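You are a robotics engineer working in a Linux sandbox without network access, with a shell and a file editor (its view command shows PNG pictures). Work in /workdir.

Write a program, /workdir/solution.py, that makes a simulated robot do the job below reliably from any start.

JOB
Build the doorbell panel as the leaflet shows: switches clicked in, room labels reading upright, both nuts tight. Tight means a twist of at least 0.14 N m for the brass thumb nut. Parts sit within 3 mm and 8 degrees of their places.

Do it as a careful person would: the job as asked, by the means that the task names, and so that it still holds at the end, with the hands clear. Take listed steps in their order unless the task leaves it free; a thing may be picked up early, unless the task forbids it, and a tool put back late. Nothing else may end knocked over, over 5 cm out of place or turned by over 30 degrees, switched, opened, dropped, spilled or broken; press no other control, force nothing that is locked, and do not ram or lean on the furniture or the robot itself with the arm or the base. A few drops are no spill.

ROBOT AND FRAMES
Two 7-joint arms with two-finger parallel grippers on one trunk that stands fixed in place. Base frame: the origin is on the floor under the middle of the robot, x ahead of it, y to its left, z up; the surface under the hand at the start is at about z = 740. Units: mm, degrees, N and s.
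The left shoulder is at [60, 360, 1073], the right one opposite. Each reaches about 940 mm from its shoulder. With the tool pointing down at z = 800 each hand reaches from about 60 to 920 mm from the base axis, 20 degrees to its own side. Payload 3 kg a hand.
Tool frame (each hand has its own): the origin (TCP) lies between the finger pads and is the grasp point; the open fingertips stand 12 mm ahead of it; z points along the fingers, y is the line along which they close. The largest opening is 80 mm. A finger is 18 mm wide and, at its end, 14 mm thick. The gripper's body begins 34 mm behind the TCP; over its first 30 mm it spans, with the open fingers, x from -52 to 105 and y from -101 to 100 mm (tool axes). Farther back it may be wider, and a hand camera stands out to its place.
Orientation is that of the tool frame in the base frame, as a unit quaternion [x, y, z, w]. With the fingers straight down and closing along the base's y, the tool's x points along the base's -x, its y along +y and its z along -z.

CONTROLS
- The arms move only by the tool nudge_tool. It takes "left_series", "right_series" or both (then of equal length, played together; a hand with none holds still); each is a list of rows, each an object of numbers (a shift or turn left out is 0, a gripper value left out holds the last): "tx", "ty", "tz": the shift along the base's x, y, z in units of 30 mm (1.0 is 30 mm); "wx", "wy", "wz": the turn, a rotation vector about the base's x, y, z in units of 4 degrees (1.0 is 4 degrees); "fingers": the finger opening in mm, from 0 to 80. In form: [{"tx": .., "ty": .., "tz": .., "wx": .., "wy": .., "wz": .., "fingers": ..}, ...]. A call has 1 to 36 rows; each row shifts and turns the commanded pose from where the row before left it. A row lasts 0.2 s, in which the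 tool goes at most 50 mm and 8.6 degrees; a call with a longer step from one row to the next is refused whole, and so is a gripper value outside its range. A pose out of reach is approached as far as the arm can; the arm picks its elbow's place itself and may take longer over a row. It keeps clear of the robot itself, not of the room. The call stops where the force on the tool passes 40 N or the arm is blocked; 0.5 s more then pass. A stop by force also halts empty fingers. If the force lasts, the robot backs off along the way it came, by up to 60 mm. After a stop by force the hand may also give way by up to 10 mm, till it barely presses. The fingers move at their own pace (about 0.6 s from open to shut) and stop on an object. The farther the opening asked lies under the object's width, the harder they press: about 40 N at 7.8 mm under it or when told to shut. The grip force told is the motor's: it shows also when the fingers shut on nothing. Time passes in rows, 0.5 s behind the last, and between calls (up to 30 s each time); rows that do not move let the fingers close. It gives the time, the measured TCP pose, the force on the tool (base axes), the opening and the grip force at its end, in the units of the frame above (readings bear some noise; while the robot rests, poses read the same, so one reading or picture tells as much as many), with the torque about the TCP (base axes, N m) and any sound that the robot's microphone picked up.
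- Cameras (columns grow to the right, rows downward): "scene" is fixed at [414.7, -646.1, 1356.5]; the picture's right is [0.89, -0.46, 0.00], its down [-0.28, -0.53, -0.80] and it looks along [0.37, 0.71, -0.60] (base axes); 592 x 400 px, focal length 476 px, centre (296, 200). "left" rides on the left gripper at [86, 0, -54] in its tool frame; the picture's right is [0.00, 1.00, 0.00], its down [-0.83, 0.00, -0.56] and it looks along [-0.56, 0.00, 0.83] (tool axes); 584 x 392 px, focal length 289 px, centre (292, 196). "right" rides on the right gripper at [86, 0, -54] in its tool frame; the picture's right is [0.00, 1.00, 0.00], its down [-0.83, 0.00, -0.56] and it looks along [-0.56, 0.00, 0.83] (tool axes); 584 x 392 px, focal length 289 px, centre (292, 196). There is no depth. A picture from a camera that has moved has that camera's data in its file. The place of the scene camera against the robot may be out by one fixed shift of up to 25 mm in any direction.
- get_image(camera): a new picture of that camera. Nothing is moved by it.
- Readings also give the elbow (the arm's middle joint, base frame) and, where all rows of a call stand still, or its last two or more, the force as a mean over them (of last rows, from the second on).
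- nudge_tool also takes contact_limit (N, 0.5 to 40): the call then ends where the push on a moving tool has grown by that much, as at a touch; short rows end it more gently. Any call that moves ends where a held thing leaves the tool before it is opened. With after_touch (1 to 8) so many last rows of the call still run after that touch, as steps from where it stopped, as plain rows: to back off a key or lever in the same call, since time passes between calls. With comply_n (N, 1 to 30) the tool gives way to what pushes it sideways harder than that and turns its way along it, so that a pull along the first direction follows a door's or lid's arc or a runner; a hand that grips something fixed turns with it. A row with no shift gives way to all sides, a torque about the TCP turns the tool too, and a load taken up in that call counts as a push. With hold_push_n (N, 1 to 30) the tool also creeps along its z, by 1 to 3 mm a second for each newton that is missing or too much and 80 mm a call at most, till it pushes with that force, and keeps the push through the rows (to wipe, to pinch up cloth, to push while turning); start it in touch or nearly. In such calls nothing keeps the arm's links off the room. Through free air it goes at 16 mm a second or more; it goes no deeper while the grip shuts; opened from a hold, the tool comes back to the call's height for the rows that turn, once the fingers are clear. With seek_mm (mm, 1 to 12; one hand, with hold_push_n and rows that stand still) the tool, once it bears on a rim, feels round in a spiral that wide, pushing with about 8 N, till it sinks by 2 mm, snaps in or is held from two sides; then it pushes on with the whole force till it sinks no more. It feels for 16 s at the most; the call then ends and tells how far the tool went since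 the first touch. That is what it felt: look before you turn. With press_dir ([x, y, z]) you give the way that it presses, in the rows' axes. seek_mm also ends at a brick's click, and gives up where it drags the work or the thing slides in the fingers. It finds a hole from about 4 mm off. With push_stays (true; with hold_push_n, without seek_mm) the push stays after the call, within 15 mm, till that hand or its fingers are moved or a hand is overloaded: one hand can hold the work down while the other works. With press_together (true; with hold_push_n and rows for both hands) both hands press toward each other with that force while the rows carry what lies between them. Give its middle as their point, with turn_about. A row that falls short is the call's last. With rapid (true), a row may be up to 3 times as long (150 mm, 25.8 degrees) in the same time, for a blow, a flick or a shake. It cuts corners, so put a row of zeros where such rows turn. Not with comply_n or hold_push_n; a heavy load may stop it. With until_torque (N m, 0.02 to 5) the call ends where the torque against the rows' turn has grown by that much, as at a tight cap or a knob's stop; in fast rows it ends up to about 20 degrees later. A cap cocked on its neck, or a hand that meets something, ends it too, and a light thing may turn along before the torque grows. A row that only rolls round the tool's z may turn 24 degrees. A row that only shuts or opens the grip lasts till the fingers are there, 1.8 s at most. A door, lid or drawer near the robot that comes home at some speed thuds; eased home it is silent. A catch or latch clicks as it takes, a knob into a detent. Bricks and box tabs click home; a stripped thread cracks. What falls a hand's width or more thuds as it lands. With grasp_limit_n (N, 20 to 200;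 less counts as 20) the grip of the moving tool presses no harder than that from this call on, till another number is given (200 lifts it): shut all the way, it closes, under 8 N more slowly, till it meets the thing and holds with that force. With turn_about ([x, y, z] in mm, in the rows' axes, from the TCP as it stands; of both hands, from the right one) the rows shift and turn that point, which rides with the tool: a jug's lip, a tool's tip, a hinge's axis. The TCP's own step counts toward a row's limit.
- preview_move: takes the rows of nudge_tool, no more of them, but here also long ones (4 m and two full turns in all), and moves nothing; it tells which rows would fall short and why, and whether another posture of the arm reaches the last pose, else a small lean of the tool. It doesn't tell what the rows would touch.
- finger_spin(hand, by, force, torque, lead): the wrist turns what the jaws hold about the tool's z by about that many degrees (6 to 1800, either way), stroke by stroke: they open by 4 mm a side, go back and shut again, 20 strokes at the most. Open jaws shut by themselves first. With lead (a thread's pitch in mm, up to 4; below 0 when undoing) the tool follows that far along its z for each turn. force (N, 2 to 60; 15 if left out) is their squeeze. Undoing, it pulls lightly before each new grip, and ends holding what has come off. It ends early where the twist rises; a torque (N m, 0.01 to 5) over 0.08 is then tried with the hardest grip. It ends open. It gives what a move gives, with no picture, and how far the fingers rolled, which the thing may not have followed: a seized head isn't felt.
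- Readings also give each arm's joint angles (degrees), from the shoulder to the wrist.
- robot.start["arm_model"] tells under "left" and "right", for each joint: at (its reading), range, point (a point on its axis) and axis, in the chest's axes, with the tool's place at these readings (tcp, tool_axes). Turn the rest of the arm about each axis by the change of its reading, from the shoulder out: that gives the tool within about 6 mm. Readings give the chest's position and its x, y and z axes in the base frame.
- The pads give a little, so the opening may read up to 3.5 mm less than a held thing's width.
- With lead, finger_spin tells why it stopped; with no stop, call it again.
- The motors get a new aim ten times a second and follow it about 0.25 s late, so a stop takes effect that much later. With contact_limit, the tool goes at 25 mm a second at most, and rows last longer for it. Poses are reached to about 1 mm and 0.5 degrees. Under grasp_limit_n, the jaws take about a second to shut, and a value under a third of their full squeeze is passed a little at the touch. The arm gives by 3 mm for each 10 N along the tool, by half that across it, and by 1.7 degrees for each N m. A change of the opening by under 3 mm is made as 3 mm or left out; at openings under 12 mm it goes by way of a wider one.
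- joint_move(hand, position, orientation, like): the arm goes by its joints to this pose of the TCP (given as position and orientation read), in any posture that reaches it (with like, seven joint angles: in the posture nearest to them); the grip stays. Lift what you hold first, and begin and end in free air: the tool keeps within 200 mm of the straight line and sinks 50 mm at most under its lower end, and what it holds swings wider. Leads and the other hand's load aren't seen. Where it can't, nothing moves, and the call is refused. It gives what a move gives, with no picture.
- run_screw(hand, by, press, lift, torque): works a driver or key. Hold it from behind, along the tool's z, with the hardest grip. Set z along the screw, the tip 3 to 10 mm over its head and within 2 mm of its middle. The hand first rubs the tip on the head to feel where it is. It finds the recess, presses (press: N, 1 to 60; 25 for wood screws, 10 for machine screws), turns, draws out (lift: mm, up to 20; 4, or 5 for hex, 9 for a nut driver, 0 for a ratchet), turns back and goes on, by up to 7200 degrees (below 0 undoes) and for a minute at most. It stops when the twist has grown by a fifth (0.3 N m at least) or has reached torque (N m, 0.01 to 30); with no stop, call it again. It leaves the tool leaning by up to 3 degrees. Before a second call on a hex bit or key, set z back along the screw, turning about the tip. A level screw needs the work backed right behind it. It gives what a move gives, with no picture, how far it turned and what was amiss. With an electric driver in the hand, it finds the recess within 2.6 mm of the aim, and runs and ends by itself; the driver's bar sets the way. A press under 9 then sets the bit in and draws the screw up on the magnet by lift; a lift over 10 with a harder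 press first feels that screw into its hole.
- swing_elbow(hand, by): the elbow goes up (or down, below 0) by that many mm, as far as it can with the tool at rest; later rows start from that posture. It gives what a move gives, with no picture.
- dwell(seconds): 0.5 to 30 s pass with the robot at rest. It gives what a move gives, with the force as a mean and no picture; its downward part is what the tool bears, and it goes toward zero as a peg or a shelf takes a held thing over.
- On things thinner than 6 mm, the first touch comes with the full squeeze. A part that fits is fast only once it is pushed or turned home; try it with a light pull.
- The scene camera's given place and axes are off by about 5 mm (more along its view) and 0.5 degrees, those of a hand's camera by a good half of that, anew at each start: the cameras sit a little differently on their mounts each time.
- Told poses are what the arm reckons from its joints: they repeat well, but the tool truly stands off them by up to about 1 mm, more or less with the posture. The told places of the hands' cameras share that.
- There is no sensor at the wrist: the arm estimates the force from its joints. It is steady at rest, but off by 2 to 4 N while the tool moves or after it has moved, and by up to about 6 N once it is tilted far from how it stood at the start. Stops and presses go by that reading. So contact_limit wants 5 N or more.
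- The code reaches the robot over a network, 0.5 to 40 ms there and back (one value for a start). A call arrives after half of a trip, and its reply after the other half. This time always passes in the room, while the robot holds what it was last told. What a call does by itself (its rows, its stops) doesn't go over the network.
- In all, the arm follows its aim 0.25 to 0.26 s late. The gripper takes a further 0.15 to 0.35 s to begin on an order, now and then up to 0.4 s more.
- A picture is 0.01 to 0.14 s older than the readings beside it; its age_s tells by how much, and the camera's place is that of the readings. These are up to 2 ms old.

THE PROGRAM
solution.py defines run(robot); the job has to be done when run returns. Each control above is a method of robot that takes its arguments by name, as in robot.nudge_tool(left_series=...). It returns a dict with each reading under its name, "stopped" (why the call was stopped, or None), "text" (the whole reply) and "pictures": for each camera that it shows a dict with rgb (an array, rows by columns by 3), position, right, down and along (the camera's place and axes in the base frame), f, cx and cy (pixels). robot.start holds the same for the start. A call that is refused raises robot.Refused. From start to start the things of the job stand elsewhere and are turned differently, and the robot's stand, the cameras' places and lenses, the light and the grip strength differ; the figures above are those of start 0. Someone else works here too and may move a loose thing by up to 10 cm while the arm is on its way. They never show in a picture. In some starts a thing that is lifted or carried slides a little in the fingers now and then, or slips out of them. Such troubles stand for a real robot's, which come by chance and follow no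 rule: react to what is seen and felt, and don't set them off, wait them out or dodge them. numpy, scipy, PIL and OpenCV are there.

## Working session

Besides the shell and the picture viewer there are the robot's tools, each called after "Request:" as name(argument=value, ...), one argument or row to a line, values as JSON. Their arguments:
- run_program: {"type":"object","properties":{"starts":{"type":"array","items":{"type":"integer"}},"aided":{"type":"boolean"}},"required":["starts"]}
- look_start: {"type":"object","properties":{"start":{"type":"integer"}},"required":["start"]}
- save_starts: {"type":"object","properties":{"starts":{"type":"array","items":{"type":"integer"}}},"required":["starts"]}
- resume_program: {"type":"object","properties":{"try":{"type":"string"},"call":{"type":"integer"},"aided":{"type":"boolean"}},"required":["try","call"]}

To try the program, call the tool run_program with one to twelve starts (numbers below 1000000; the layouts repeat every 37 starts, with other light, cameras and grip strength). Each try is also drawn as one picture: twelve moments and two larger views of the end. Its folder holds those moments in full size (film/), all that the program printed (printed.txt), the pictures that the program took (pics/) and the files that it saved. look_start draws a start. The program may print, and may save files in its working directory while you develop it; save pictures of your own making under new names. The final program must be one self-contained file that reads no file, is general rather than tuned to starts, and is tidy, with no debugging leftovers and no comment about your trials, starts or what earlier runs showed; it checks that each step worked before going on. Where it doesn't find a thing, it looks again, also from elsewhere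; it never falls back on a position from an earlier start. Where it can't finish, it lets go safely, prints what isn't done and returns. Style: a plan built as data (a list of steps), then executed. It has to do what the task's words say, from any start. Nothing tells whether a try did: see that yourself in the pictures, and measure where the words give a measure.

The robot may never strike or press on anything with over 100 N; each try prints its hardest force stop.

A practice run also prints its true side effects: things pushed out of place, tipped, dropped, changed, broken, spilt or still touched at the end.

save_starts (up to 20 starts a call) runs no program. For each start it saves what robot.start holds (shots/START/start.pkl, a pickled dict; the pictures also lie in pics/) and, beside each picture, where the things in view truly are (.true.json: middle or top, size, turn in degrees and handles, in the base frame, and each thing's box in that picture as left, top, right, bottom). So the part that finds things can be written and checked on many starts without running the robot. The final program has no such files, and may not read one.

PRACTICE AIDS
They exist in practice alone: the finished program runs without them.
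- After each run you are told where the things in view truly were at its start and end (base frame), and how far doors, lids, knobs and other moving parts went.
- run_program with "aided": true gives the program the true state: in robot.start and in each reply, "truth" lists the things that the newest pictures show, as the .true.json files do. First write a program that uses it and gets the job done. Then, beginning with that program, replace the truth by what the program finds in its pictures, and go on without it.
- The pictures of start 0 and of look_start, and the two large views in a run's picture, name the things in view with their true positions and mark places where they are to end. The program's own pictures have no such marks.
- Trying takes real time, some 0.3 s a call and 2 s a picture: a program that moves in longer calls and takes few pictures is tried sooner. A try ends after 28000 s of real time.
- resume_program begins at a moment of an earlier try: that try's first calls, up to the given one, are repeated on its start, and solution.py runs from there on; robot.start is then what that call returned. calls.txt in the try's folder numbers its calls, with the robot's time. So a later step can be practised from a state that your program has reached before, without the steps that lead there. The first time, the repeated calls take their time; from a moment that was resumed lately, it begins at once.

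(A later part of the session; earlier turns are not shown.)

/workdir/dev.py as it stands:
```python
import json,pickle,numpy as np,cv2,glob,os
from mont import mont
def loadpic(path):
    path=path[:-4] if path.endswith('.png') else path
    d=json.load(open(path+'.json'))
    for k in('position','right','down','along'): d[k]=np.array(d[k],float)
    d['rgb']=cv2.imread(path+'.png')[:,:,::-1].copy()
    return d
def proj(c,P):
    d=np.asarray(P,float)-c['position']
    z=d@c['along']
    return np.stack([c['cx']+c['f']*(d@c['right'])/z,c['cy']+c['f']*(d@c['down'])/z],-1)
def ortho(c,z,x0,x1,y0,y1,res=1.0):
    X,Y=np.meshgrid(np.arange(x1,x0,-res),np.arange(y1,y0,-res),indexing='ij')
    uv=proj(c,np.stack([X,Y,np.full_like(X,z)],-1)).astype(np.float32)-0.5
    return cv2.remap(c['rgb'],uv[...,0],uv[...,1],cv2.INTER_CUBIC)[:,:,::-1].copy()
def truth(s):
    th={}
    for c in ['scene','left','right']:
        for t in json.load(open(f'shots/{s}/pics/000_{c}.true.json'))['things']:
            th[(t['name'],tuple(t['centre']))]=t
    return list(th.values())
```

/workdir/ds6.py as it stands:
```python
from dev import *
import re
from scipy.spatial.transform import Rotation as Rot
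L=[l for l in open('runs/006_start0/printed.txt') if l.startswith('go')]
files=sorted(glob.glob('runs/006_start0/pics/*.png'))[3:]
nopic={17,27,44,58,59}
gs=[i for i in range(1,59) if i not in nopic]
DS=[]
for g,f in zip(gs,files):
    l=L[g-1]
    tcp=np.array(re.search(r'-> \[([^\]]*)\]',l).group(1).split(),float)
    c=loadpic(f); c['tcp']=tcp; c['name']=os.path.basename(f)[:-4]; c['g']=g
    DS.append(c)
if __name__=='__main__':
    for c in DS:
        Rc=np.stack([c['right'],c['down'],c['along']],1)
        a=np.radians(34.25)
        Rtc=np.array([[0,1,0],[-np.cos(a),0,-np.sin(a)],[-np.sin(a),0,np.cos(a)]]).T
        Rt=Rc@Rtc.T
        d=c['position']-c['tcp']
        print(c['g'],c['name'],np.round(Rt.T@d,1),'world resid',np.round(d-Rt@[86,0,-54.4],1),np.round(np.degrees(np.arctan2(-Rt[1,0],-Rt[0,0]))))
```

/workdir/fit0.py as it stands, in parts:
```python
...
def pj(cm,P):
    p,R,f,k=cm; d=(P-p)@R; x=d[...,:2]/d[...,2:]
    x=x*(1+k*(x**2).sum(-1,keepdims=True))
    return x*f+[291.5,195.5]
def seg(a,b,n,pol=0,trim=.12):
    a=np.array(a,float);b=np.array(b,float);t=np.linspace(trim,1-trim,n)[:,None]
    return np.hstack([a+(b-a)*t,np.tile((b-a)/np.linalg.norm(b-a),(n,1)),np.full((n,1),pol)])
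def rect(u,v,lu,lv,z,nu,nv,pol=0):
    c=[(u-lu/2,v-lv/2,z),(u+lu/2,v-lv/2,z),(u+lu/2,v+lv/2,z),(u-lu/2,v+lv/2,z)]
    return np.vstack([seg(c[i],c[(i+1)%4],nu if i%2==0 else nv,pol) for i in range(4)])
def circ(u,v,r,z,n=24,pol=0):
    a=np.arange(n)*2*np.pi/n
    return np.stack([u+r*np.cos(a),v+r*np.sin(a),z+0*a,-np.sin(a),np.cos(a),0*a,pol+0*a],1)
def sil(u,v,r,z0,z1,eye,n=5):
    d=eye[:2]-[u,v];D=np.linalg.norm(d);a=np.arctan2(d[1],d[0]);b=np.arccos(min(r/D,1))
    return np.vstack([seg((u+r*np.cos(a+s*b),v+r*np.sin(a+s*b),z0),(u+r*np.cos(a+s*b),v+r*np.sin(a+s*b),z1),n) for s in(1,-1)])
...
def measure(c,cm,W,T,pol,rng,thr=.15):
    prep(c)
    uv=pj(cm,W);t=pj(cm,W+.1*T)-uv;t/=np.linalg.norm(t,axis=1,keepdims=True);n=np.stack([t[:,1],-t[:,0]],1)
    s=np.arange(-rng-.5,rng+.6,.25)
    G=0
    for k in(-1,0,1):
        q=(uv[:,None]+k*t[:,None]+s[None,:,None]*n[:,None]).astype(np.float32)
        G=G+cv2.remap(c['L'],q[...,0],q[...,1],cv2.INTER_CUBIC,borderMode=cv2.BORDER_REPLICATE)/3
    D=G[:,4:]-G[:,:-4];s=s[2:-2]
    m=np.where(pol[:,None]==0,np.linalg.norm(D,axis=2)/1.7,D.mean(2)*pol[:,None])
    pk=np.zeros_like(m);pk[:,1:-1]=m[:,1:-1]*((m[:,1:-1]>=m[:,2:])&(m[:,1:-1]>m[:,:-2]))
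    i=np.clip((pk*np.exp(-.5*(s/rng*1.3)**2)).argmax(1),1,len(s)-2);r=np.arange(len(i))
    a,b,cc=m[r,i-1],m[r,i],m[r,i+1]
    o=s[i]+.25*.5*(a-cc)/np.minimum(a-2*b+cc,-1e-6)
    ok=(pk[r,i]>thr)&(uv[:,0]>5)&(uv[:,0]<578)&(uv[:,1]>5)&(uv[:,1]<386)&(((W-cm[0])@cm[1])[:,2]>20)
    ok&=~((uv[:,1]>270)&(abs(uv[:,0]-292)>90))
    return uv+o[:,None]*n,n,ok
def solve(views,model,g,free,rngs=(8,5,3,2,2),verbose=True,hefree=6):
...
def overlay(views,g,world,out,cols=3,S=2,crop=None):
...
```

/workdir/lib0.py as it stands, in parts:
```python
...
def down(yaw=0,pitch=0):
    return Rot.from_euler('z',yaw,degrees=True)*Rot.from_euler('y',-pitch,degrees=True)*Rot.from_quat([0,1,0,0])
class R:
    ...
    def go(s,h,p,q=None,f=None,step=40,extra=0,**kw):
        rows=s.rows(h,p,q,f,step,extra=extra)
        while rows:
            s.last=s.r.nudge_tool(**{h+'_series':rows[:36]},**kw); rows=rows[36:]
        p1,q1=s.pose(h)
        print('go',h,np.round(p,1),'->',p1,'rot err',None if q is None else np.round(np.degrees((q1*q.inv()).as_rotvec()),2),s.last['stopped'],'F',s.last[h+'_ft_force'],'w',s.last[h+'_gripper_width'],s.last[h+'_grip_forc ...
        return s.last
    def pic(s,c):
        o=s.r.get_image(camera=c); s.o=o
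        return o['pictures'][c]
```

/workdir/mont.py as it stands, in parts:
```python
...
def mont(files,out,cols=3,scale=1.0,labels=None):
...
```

View /workdir/v/a.png

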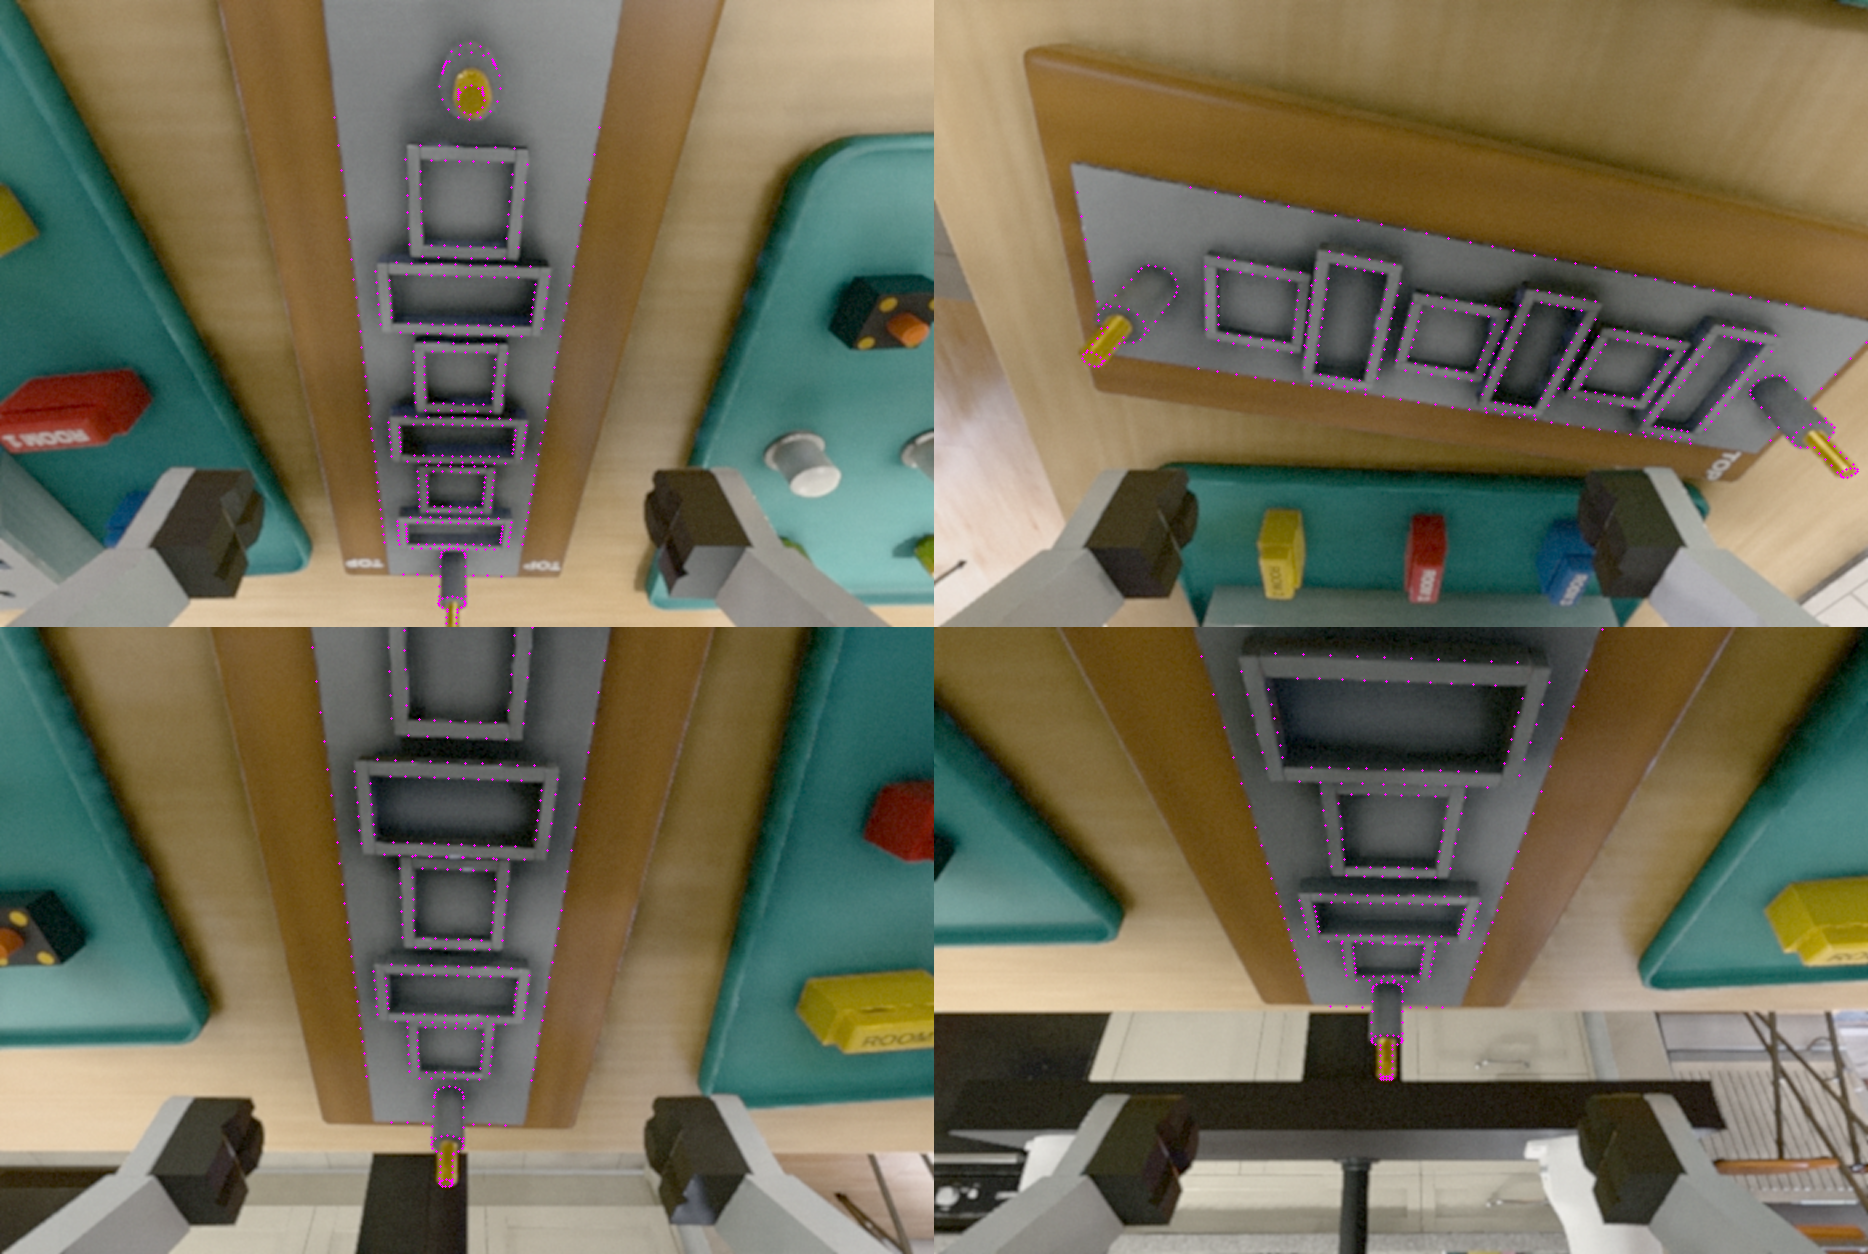

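```bash
cd /workdir; cat > f2.py <<'E'
from fitplate import *
g=pickle.load(open('g1.pkl','rb'))
VR=[c for c in DS if 7<=c['g']<=18]; VL=[c for c in DS if 34<=c['g']<=45 and c['g'] not in(42,43)]
geo=['pu','pl','pw','pz','su','lu','pitch','si','sw','sz','liu','liv','lw','lz','stu','pr','sr','postz','topz']
g,w=solve(VL,plate,g,[f'left{i}' for i in range(6)],rngs=(12,8,5,3))
g,w=solve(VL+VR,plate,g,['x','y','yaw']+[f'{h}{i}' for i in range(6) for h in('left','right')]+geo,rngs=(3,2))
pickle.dump(g,open('g2.pkl','wb'))
g,w=solve(VL+VR,plate,dict(g),['x','y','yaw']+[f'{h}{i}' for i in range(8) for h in('left','right')]+geo,rngs=(3,2))
pickle.dump(g,open('g3.pkl','wb'))
g=pickle.load(open('g2.pkl','rb'))
for c in VR+VL:
    h,w=solve([c],plate,dict(g),['x','y','yaw','z'],rngs=(3,2),verbose=False)
    print(c['name'],c['g'],[round(float(h[k]-g.get(k,0)),2) for k in['x','y','z','yaw']])
E
time python3 f2.py
```

```text
12 3891 1.258
8 3967 0.987
5 3907 0.858
3 3847 0.744
{'left0': 1.99, 'left1': -0.14, 'left2': -5.39, 'left3': -0.16, 'left4': -0.04, 'left5': 0.17}
[0.55, 0.5, 0.48, 0.88, 1.08, 0.96, 0.98, 0.86, 1.16]
3 8684 0.464
2 8517 0.408
{'x': 721.92, 'y': -74.81, 'yaw': -2.02, 'left0': 1.99, 'right0': 2.44, 'left1': -0.09, 'right1': -1.42, 'left2': -5.45, 'right2': 7.65, 'left3': -0.06, 'right3': 0.01, 'left4': 0.0, 'right4': 0.13, 'left5': 0.11, 'right5': 0.11, 'pu': -0.0, 'pl': 238.11, 'pw': 62.64, 'pz': 20.96, 'su': -12.77, 'lu': 14.45, 'pitch': 58.39, 'si': 22.46, 'sw': 3.31, 'sz': 24.96, 'liu': 16.3, 'liv': 40.28, 'lw': 3.45, 'lz': 27.0, 'stu': 100.81, 'pr': 5.73, 'sr': 2.06, 'postz': 41.8, 'topz': 55.53}
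[0.41, 0.36, 0.63, 0.82, 1.02, 0.53, 0.78, 0.61, 0.96, 0.25, 0.21, 0.31, 0.35, 0.6, 0.27, 0.27, 0.4, 0.45, 0.27, 0.3]
3 8665 0.439
2 8405 0.381
{'x': 721.84, 'y': -74.8, 'yaw': -2.0, 'left0': 1.88, 'right0': 2.44, 'left1': 0.22, 'right1': -1.27, 'left2': -4.89, 'right2': 7.09, 'left3': 0.02, 'right3': 0.06, 'left4': 0.03, 'right4': 0.13, 'left5': 0.07, 'right5': 0.11, 'left6': -0.15, 'right6': 0.47, 'left7': -0.1, 'right7': 0.12, 'pu': -0.02, 'pl': 237.69, 'pw': 62.56, 'pz': 20.95, 'su': -12.71, 'lu': 14.48, 'pitch': 58.32, 'si': 22.44, 'sw': 3.3, 'sz': 24.95, 'liu': 16.3, 'liv': 40.23, 'lw': 3.44, 'lz': 26.98, 'stu': 100.69, 'pr': 5.71, 'sr': 2.0, 'postz': 41.72, 'topz': 55.45}
[0.39, 0.36, 0.48, 0.73, 1.03, 0.5, 0.6, 0.53, 0.88, 0.25, 0.23, 0.31, 0.35, 0.57, 0.26, 0.28, 0.42, 0.41, 0.27, 0.31]
016_right 7 [0.08, 0.03, 0.18, 0.02]
019_right 8 [0.05, -0.06, -0.22, -0.03]
022_right 9 [0.19, -0.01, -0.58, 0.07]
024_right 10 [0.12, 0.02, -0.53, 0.05]
027_right 11 [-0.19, 0.27, 0.68, 0.08]
029_right 12 [-0.3, 0.16, 0.29, -0.06]
032_right 13 [0.01, -0.19, 0.02, 0.11]
034_right 14 [-0.22, -0.23, -0.37, 0.0]
037_right 15 [-0.43, 0.07, -0.34, -0.04]
039_right 16 [-0.21, 0.09, -0.3, -0.01]
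043_right 18 [-0.12, -0.05, 0.43, 0.04]
081_left 34 [-0.64, -0.23, 0.64, 0.08]
083_left 35 [-0.52, 0.13, 0.8, 0.09]
086_left 36 [-0.46, -0.21, -0.24, 0.16]
088_left 37 [0.24, 1.32, -0.71, 0.21]
091_left 38 [-0.05, 1.11, 0.33, 0.23]
093_left 39 [-0.11, 1.28, 0.43, 0.27]
096_left 40 [0.02, 1.07, -0.02, 0.22]
098_left 41 [0.1, 1.03, 0.05, 0.23]
106_left 45 [-0.35, 1.24, 0.1, 0.23]
real	1m0.626s
user	1m8.125s
sys	0m0.184s
```

```bash
cd /workdir; cat > f3.py <<'E'
from fitplate import *
import sys
G=pickle.load(open('g2.pkl','rb'))
he={k:v for k,v in G.items() if k[:-1] in('left','right')}
def box(lu,lv,z0,z1,nu=6,nv=6,nz=3,bottom=True):
    E=[rect(0,0,lu,lv,z1,nu,nv)]+[seg((a*lu/2,b*lv/2,z0),(a*lu/2,b*lv/2,z1),nz) for a in(1,-1) for b in(1,-1)]
    if bottom:E.append(rect(0,0,lu,lv,z0,nu,nv))
    return np.vstack(E)
def switch(g,eye):
    E=[box(g['a'],g['a'],4,4+g['h']),circ(0,0,g['r'],4+g['H'],16),sil(0,0,g['r'],4+g['h'],4+g['H'],eye,3),circ(0,0,g['r'],4+g['h'],16)]
    E+=[circ(a*g['d'],b*g['d'],g['dr'],4+g['h']+g['dh'],8) for a in(1,-1) for b in(1,-1)]
    return np.vstack(E),[(0,0,g['a'],g['a'],0,4+g['h'])],[(0,0,g['r'],0,4+g['H'])]
def button(g,eye):
    E=[circ(0,0,g['r'],4+g['H']),sil(0,0,g['r'],4+g['h'],4+g['H'],eye),circ(0,0,g['R'],4+g['h']),circ(0,0,g['R'],4),circ(0,0,g['r'],4+g['h'])]
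    return np.vstack(E),[],[(0,0,g['r'],0,4+g['H']),(0,0,g['R'],0,4+g['h'])]
def nut(g,eye):
    E=[circ(0,0,g['r'],4+g['H']),sil(0,0,g['R'],4,4+g['H'],eye),circ(0,0,g['R'],4)]
    return np.vstack(E),[],[(0,0,min(g['r'],g['R']),0,4+g['H'])]
def label(g,eye):
    E=[box(g['a'],g['b'],4,4+g['h'],4,10),box(g['a2'],g['b2'],4+g['h'],4+g['H'],4,10,2,False)]
    return np.vstack(E),[(0,0,g['a'],g['b'],0,4+g['h']),(0,0,g['a2'],g['b2'],0,4+g['H'])],[]
def cover(g,eye):
    z=4+g['H'];E=[box(g['a'],g['b'],4,z,30,8)]
    for i in(-1,0,1):
        E+=[circ(g['su']+i*g['pitch'],0,g['r'],z),rect(g['lu']+i*g['pitch'],0,g['la'],g['lb'],z,4,10)]
    E+=[circ(s*g['stu'],0,g['sr'],z,12) for s in(1,-1)]
    return np.vstack(E),[(0,0,g['a'],g['b'],0,z)],[]
def wood(g,eye):
    return rect(0,0,g['a'],g['b'],g['h'],30,12),[],[]
if __name__=='__main__':
  out=[]
  for name,m,gs,g,fr in [
    ('switch',switch,(46,47,48,49,50,51,52),dict(x=689,y=122,yaw=2,a=22,h=12,H=20,r=4,d=7.5,dr=2,dh=.2),['yaw','a','h','H','r','d','dr','dh']),
    ('button',button,(46,50,51,52,54,55,56),dict(x=764,y=124,yaw=0,r=9,R=11.5,h=2,H=19),['r','R','h','H']),
    ('nut',nut,(50,54,55,56,57),dict(x=838,y=167,yaw=0,r=10.5,R=11,H=15),['r','R','H']),
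    ('label',label,(19,20,21,23,24,13),dict(x=731,y=-215,yaw=7,a=16,b=40,h=17,a2=12,b2=34,H=24),['yaw','a','b','h','a2','b2','H']),
    ('cover',cover,(19,20,21,22,23,24,25,26),dict(x=741,y=-301,yaw=7,a=230,b=56,H=24,su=-13,lu=14.5,pitch=58.4,r=10,la=14,lb=36,stu=101,sr=3.2),['yaw','a','b','H','su','lu','pitch','r','la','lb','stu','sr'])]:
    g.update(he);V=[c for c in DS if c['g'] in gs]
    print(name)
    g,w=solve(V,m,g,['x','y'],rngs=(8,5),verbose=False)
    g,w=solve(V,m,g,['x','y','z']+fr,rngs=(5,3,2))
    overlay(V[1:5],g,w,f'v/{name}.png',4,3 if name!='cover' else .8,crop=460)
    out.append(f'v/{name}.png')
  mont(out[:4],'v/a.png',1)
E
time python3 f3.py
```

```text
switch
5 611 0.61
3 623 0.385
2 594 0.305
{'x': 689.44, 'y': 123.6, 'z': 1.96, 'yaw': 2.28, 'a': 21.91, 'h': 11.34, 'H': 17.87, 'r': 3.71, 'd': 7.54, 'dr': 2.24, 'dh': 0.94}
[0.18, 0.22, 0.43, 0.18, 0.98, 0.65, 0.24]
button
5 527 0.763
3 510 0.539
2 488 0.426
{'x': 764.35, 'y': 126.15, 'z': 1.25, 'r': 9.17, 'R': 11.83, 'h': 2.31, 'H': 16.22}
[0.42, 0.42, 0.32, 0.53, 0.64, 0.56, 0.34]
nut
5 236 0.735
3 226 0.598
2 208 0.436
{'x': 838.06, 'y': 169.14, 'z': 0.29, 'r': 11.0, 'R': 10.78, 'H': 14.11}
[0.47, 0.46, 0.79, 0.37, 0.33]
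label
5 343 0.583
3 340 0.5
2 330 0.399
{'x': 731.77, 'y': -214.53, 'z': 1.33, 'yaw': 6.62, 'a': 15.57, 'b': 39.81, 'h': 15.82, 'a2': 12.45, 'b2': 34.98, 'H': 22.86}
[None, 0.59, 0.41, 0.34, 0.55, 0.18]
cover
5 1352 0.457
3 1343 0.419
2 1323 0.398
{'x': 741.33, 'y': -300.49, 'z': 1.49, 'yaw': 6.59, 'a': 231.24, 'b': 56.86, 'H': 23.05, 'su': -12.45, 'lu': 14.72, 'pitch': 58.26, 'r': 9.15, 'la': 12.67, 'lb': 35.59, 'stu': 100.42, 'sr': 3.0}
[0.47, 1.23, 0.35, 0.48, 0.25, 0.27, 0.64, 0.71]
real	0m8.111s
user	0m10.321s
sys	0m0.156s
```

View /workdir/v/a.png

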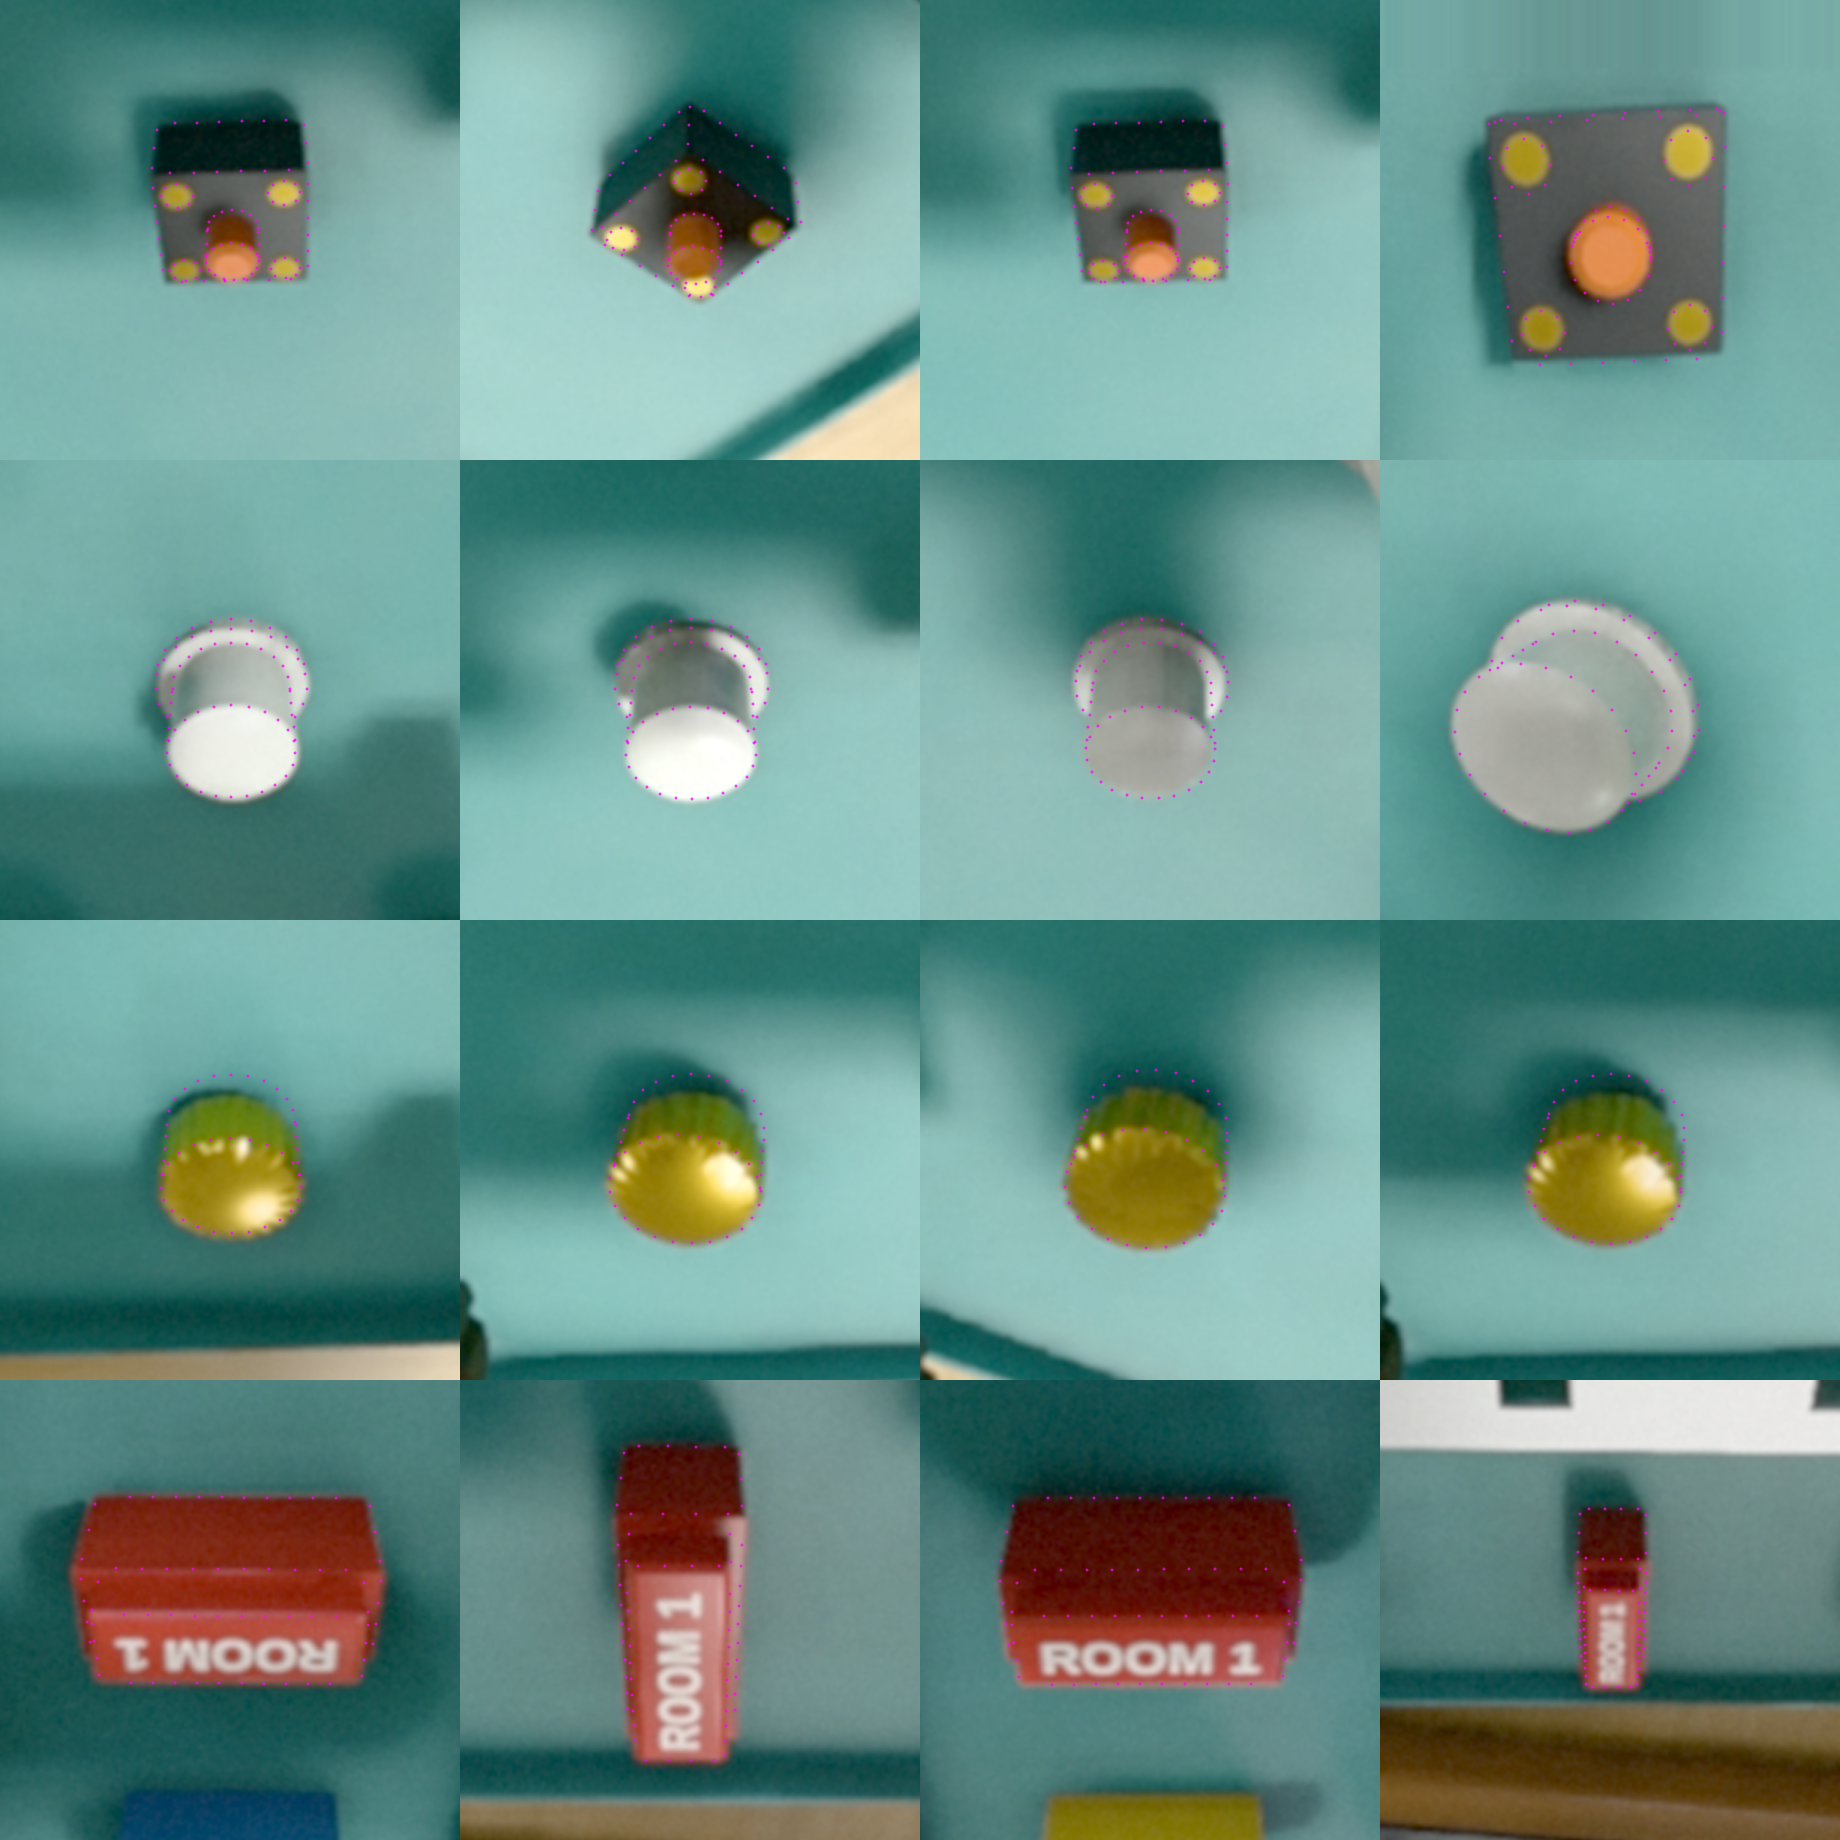

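```bash
cd /workdir; cat > f4.py <<'E'
from fitplate import *
G=pickle.load(open('g2.pkl','rb'))
a=np.radians(34.28)
Rtc=np.array([[0,1,0],[-np.cos(a),0,-np.sin(a)],[-np.sin(a),0,np.cos(a)]]).T
W={1:80,2:60,3:40.1,4:19.9,5:0,6:79.6,28:80,29:60,30:40.1,31:19.9,32:0,33:80}
def model(g,w):
    E=[]
    for s in(1,-1):
        y0=s*(w/2+2.5);y1=s*(w/2+6.5)
        E+=[seg((g['a'],y0,g['z1']),(g['a'],y1,g['z1']),6),seg((g['b'],y0,g['z0']),(g['b'],y1,g['z0']),6),seg((g['a'],y0,g['z2']),(g['a'],y1,g['z2']),6),
            seg((g['a'],s*(w/2+g['t1']),g['z1']),(g['a'],s*(w/2+g['t2']),g['z2']),12),seg((g['a'],s*(w/2+g['t3']),g['z0']),(g['b'],s*(w/2+g['t4']),g['z0']),8,trim=.25)]
    return np.vstack(E)
def cm(g,h):
    he=np.array([g[f'{h}{i}'] for i in range(6)])
    return np.array([86,0,-54.4])+Rtc@he[:3],Rtc@Rot.from_rotvec(np.radians(he[3:])).as_matrix(),288.8,0
g=dict(G);g.update(a=8.75,b=-8.75,z1=9,z0=-9,z2=-9,t1=7.5,t2=7.5,t3=7.5,t4=7.5)
V=[c for c in DS if c['g'] in W]
import fit0
src=open('fit0.py').read().replace("    ok&=~((uv[:,1]>270)&(abs(uv[:,0]-292)>90))\n","");ns={};exec(src,ns);meas=ns['measure']
for rng,free in[(8,['z1','z0','z2','t1','t2','t3','t4'])]*2+[(4,['a','b','z1','z0','z2','t1','t2','t3','t4'])]*2+[(2,['a','b','z1','z0','z2','t1','t2','t3','t4','left0','right0','left1','left2'])]*2:
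    M=[]
    for c in V:
        E=model(g,W[c['g']]);M.append(meas(c,cm(g,c['name'].split('_')[1]),E[:,:3],E[:,3:6],E[:,6],rng))
    def res(x):
        h=dict(g);h.update(zip(free,x))
        return np.concatenate([((pj(cm(h,c['name'].split('_')[1]),model(h,W[c['g']])[:,:3])-q)*n).sum(1)[ok] for c,(q,n,ok) in zip(V,M)])
    s=least_squares(res,[g[k] for k in free],loss='cauchy',f_scale=.4);g.update(zip(free,s.x))
    print(len(s.fun),np.median(abs(s.fun)).round(3),{k:round(float(g[k]),2) for k in free})
ims=[]
for c in [V[i] for i in(0,3,6,9)]:
    S=3;im=cv2.resize(np.clip((c['rgb'][:,:,::-1]/255.)**.6*255,0,255).astype(np.uint8),None,fx=S,fy=S,interpolation=cv2.INTER_CUBIC)
    for p in pj(cm(g,c['name'].split('_')[1]),model(g,W[c['g']])[:,:3]): cv2.circle(im,tuple(np.round((p+.5)*S-.5).astype(int)),1,(255,0,255),-1)
    ims.append(im[800:,250:1500])
mont(ims,'v/a.png',1)
E
python3 f4.py
```

```text
864 0.734 {'z1': 7.35, 'z0': -7.36, 'z2': -8.89, 't1': 9.18, 't2': 9.43, 't3': 7.52, 't4': 7.61}
901 0.54 {'z1': 7.36, 'z0': -7.29, 'z2': -7.42, 't1': 9.25, 't2': 9.44, 't3': 7.61, 't4': 7.6}
831 0.378 {'a': 9.22, 'b': -9.55, 'z1': 6.97, 'z0': -6.87, 'z2': -7.7, 't1': 9.05, 't2': 9.22, 't3': 8.01, 't4': 8.05}
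848 0.425 {'a': 9.28, 'b': -10.45, 'z1': 6.92, 'z0': -6.4, 'z2': -7.74, 't1': 9.03, 't2': 9.19, 't3': 8.44, 't4': 8.73}
691 0.224 {'a': 9.29, 'b': -10.67, 'z1': 6.95, 'z0': -6.33, 'z2': -7.73, 't1': 9.08, 't2': 9.23, 't3': 8.45, 't4': 8.84, 'left0': 2.02, 'right0': 2.58, 'left1': -0.15, 'left2': -5.55}
693 0.234 {'a': 9.27, 'b': -10.53, 'z1': 6.98, 'z0': -6.38, 'z2': -7.69, 't1': 9.09, 't2': 9.24, 't3': 8.32, 't4': 8.84, 'left0': 2.03, 'right0': 2.58, 'left1': -0.16, 'left2': -5.53}
```

View /workdir/v/a.png

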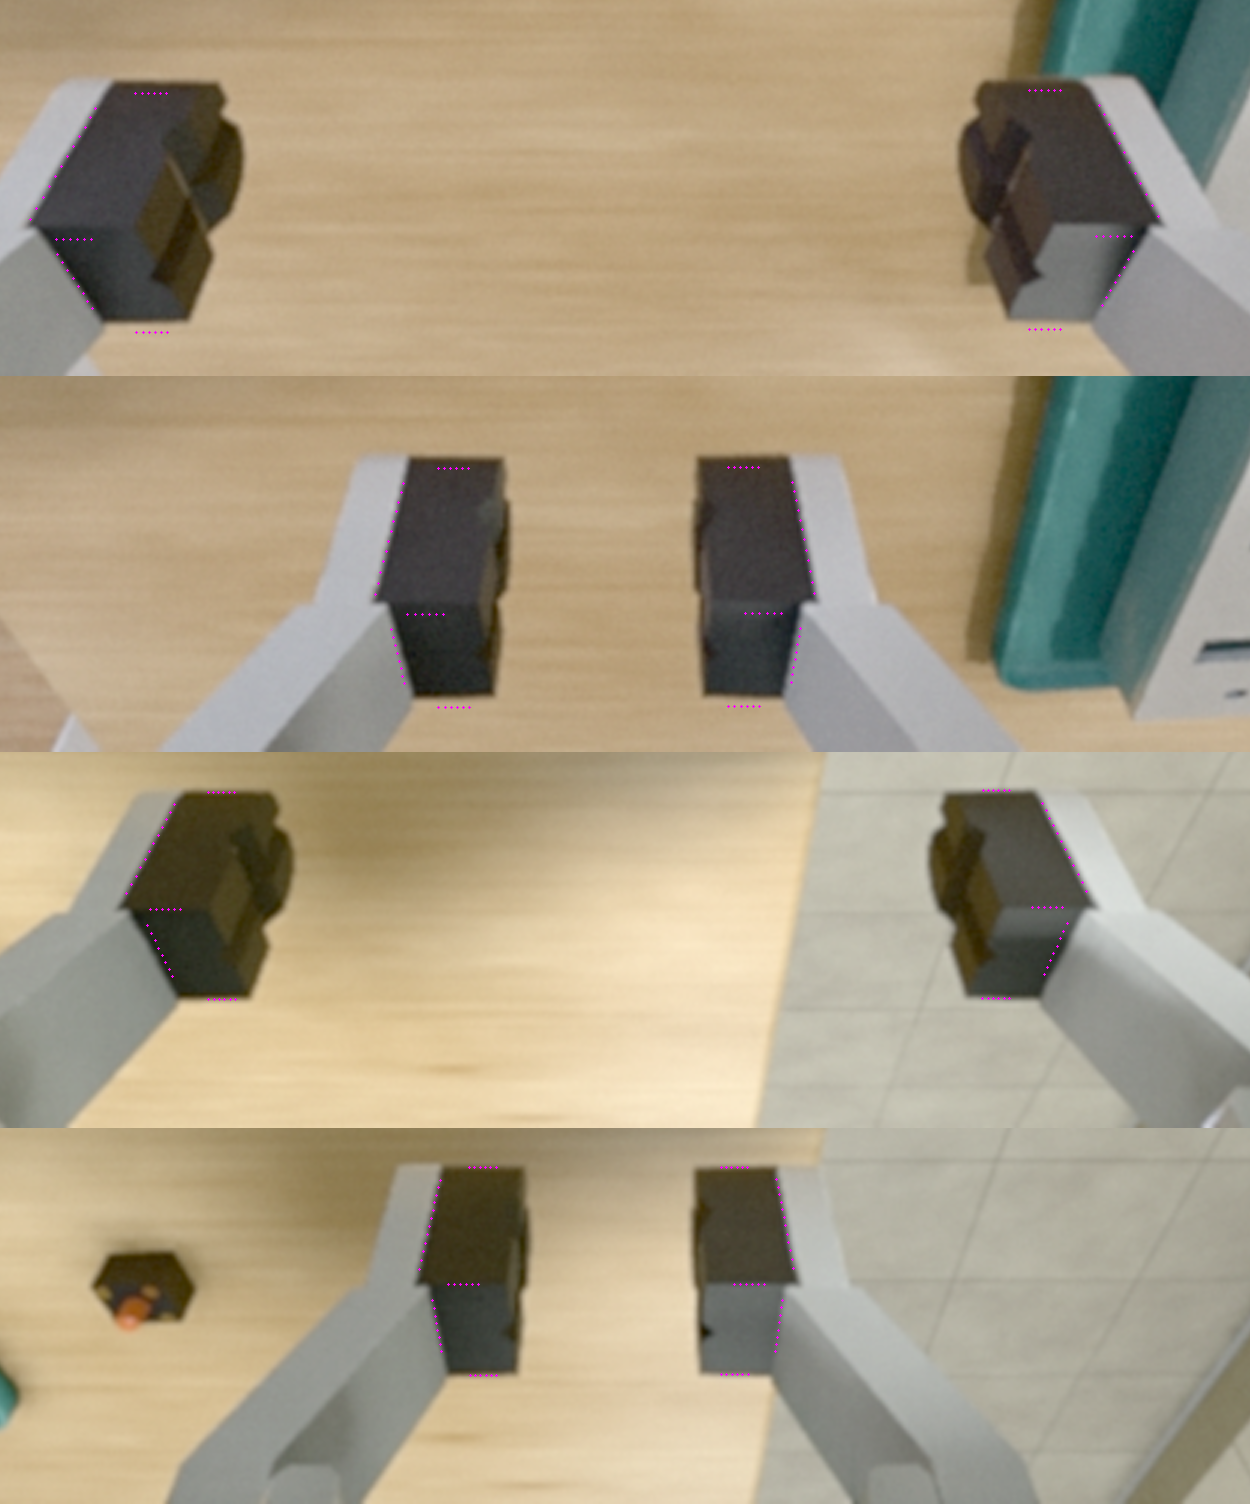

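```bash
cd /workdir; sed -i "s/'left0','right0','left1','left2'\])\]\*2/'left0','right0','right1','right2'])]*2/; s/(4,\['a','b','z1','z0','z2','t1','t2','t3','t4'\])/(5,['z1','z0','z2','t1','t2','t3','t4','right1'])/" f4.py; python3 f4.py
cat lib0.py > solution.py; cat >> solution.py <<'E'
def run(robot):
    r=R(robot)
    for h,y in(('right',-480),('left',420)):
        r.go(h,[640,y,770],down(0),f=0,extra=4)
        r.go(h,[640,y,745],down(0),step=1,contact_limit=6); print(r.last['text'].split('\n')[0:2])
        r.last=robot.dwell(seconds=1); print(r.last[h+'_position'],r.last[h+'_ft_force']); r.pic(h)
        r.go(h,[640,y,800],down(0),f=30,extra=4)
        r.go(h,[640,y,765],down(0))
        r.go(h,[640,y,745],down(0),step=.7,contact_limit=6)
        r.last=robot.dwell(seconds=1); print(r.last[h+'_position'],r.last[h+'_ft_force']); r.pic(h)
        r.go(h,[640,y,850],down(0),f=80)
    h='right'
    r.go(h,[690,-75,830],down(0))
    def step(d,w=0,n=1,extra=0):
        p0=np.array(r.last[h+'_position'])
        r.last=robot.nudge_tool(right_series=[dict(tx=d[0]/30/n,ty=d[1]/30/n,tz=d[2]/30/n,wz=w/4/n)]*n+[{}]*extra)
        c=r.pic(h)
        print('step',d,w,n,extra,'read',np.round(np.array(r.last[h+'_position'])-[690,-75,830],1),'cam',np.round(c['position']-[604,-75,884.4],1),np.round(np.degrees(c['right'][0]),2),np.round(np.degrees(c['along'][0]),2))
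    for k in range(3): step([0,0,0])
    for k in range(4): step([.3,0,0])
    for k in range(3): step([-.5,0,0],extra=3)
    for k in range(3): step([0,.4,0],extra=3)
    for k in range(3): step([0,-1,0],n=3)
    for k in range(3): step([0,0,-4],n=4)
    for k in range(2): step([0,0,0],w=.3)
    for k in range(2): step([0,0,0],extra=5)
E
```

```text
864 0.734 {'z1': 7.35, 'z0': -7.36, 'z2': -8.89, 't1': 9.18, 't2': 9.43, 't3': 7.52, 't4': 7.61}
901 0.54 {'z1': 7.36, 'z0': -7.29, 'z2': -7.42, 't1': 9.25, 't2': 9.44, 't3': 7.61, 't4': 7.6}
902 0.323 {'z1': 7.34, 'z0': -7.31, 'z2': -7.42, 't1': 9.08, 't2': 9.32, 't3': 8.19, 't4': 8.31, 'right1': -0.34}
897 0.312 {'z1': 7.34, 'z0': -7.31, 'z2': -7.42, 't1': 9.07, 't2': 9.32, 't3': 8.22, 't4': 8.28, 'right1': -0.34}
847 0.202 {'a': 9.2, 'b': -7.49, 'z1': 7.02, 'z0': -8.01, 'z2': -7.74, 't1': 9.07, 't2': 9.21, 't3': 7.89, 't4': 7.97, 'left0': 1.99, 'right0': 2.56, 'right1': -0.69, 'right2': 6.8}
841 0.193 {'a': 9.18, 'b': -7.44, 'z1': 7.04, 'z0': -8.04, 'z2': -7.73, 't1': 9.07, 't2': 9.23, 't3': 7.86, 't4': 7.96, 'left0': 1.98, 'right0': 2.56, 'right1': -0.68, 'right2': 6.8}
```

Request:
run_program(
  starts=[0],
  aided=true,
)

```text
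start 0: the program ran to its end; ended at 69 s after 67 calls; force stops 0; side effects: none; picture: runs/007_start0/film.png
truly, at the start (base frame, mm): bell back plate middle [721.0, -75.0, 768.0], turned -92.0 degrees; bell button middle [649.0, 283.0, 749.0], turned -17.0 degrees; red room label middle [731.0, -215.0, 756.0], turned -83.0 degrees; bell button middle [764.0, 124.0, 753.0], turned 92.0 degrees; yellow room label middle [661.0, -224.0, 756.0], turned -83.0 degrees; bell button middle [766.0, 66.0, 753.0], turned 92.0 degrees; blue room label middle [800.0, -207.0, 756.0], turned -83.0 degrees; bell cover middle [741.0, -301.0, 756.0], turned -83.0 degrees; bell switch middle [805.0, 300.0, 750.0], turned 94.0 degrees; bell switch middle [689.0, 122.0, 754.0], turned -88.0 degrees; bell switch middle [691.0, 64.0, 754.0], turned -88.0 degrees; brass thumb nut middle [838.0, 167.0, 752.0], turned 92.0 degrees; brass thumb nut middle [841.0, 87.0, 752.0], turned 92.0 degrees; teal cover tray middle [737.0, -265.0, 746.0], turned -83.0 degrees; teal switch tray middle [764.0, 124.0, 746.0], turned -88.0 degrees
truly, at the end (base frame, mm): bell back plate middle [721.0, -75.0, 768.0], turned -92.0 degrees; bell button middle [649.0, 283.0, 749.0], turned -17.0 degrees; red room label middle [731.0, -215.0, 756.0], turned -83.0 degrees; bell button middle [764.0, 124.0, 753.0], turned 92.0 degrees; yellow room label middle [661.0, -224.0, 756.0], turned -83.0 degrees; bell button middle [766.0, 66.0, 753.0], turned 92.0 degrees; blue room label middle [800.0, -207.0, 756.0], turned -83.0 degrees; bell cover middle [741.0, -301.0, 756.0], turned -83.0 degrees; bell switch middle [689.0, 122.0, 754.0], turned -88.0 degrees; bell switch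 middle [691.0, 64.0, 754.0], turned -88.0 degrees; teal cover tray middle [737.0, -265.0, 746.0], turned -83.0 degrees; teal switch tray middle [764.0, 124.0, 746.0], turned -88.0 degrees; doorbell leaflet middle [1065.0, -115.0, 873.0], turned -89.0 degrees
w 30.0 0.1 j [-5.4, 36.0, -0.4, 117.8, 0.3, 26.2, -6.4] t 32.2
go left [640 420 745] -> [640.7 420.  752. ] rot err [ 0.11 -0.11 -0.34] stopped in row 23 (left hand): the force on the tool changed by as much as was asked; the commanded pose now lies on the row's line, as far along as the tool got F [0.0, 1.1, -1.7] w 30.0 0.1 j [-5.5, 37.8, -0.3, 117.3, 0.4, 24.9, -6.4] t 37.4
[640.7, 420.0, 752.0] [-0.3, 1.1, -1.5]
go left [640 420 850] -> [640.  419.9 849.9] rot err [-0.11  0.23  0.11] None F [0.7, -0.1, -0.5] w 79.6 0.0 j [-5.4, 25.0, -0.5, 120.0, 0.5, 35.2, -6.1] t 40.6
go right [690 -75 830] -> [690.8 -75.1 830.2] rot err [-0.23  0.23 -0.11] None F [0.0, -1.2, 0.0] w 80.0 0.1 j [21.8, 42.6, 3.0, 92.3, -3.0, 45.4, 26.2] t 43.3
step [0, 0, 0] 0 1 0 read [ 0.6 -0.6  0.2] cam [0.6 0.5 0.1] 0.09 32.22
step [0, 0, 0] 0 1 0 read [ 0.6 -0.6  0.2] cam [0.6 0.5 0.1] 0.08 32.22
step [0, 0, 0] 0 1 0 read [ 0.6 -0.6  0.1] cam [0.5 0.5 0. ] 0.08 32.22
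step [0.3, 0, 0] 0 1 0 read [ 0.6 -0.6  0.1] cam [0.6 0.5 0. ] 0.08 32.22
step [0.3, 0, 0] 0 1 0 read [ 0.6 -0.6  0.1] cam [0.6 0.5 0. ] 0.08 32.22
step [0.3, 0, 0] 0 1 0 read [ 0.6 -0.6  0.2] cam [0.6 0.5 0. ] 0.08 32.22
step [0.3, 0, 0] 0 1 0 read [ 1.6 -0.2  0.2] cam [1.3 0.8 0.3] 0.05 32.21
step [-0.5, 0, 0] 0 1 3 read [ 1.5 -0.3  0.2] cam [1.3 0.7 0.3] 0.05 32.2
step [-0.5, 0, 0] 0 1 3 read [ 0.4 -0.5  0. ] cam [0.7 0.4 0.1] 0.05 32.21
step [-0.5, 0, 0] 0 1 3 read [ 0.4 -0.5  0. ] cam [0.7 0.4 0.2] 0.05 32.21
step [0, 0.4, 0] 0 1 3 read [-0.4  0.   0.1] cam [-0.2  0.8  0.1] 0.05 32.21
step [0, 0.4, 0] 0 1 3 read [-0.4  0.   0.1] cam [-0.2  0.8  0.1] 0.05 32.21
step [0, 0.4, 0] 0 1 3 read [-0.1  0.9  0. ] cam [ 0.2  1.8 -0.1] 0.04 32.22
step [0, -1, 0] 0 3 0 read [-0.4 -0.2  0.1] cam [-0.4  0.8  0.1] 0.05 32.22
step [0, -1, 0] 0 3 0 read [-0.4 -1.   0.2] cam [-0.2  0.   0.2] 0.05 32.22
step [0, -1, 0] 0 3 0 read [-0.3 -2.1  0.6] cam [-0.4 -0.8  0.3] 0.05 32.23
step [0, 0, -4] 0 4 0 read [-0.4 -1.8 -3.8] cam [-0.3 -0.6 -3.9] 0.04 32.22
step [0, 0, -4] 0 4 0 read [-0.5 -1.6 -7.8] cam [-0.4 -0.4 -7.8] 0.04 32.2
step [0, 0, -4] 0 4 0 read [  0.4  -1.7 -12.3] cam [  0.5  -0.7 -12.2] 0.05 32.22
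step [0, 0, 0] 0.3 1 0 read [  0.3  -1.7 -12.2] cam [  0.5  -0.7 -12.1] 0.05 32.22
step [0, 0, 0] 0.3 1 0 read [  0.4  -1.8 -12.2] cam [  0.4  -1.6 -12. ] -0.45 32.22
step [0, 0, 0] 0 1 5 read [  0.3  -1.8 -12.2] cam [  0.4  -1.6 -12. ] -0.45 32.22
step [0, 0, 0] 0 1 5 read [  0.3  -1.8 -12.2] cam [  0.4  -1.6 -12. ] -0.45 32.22
```

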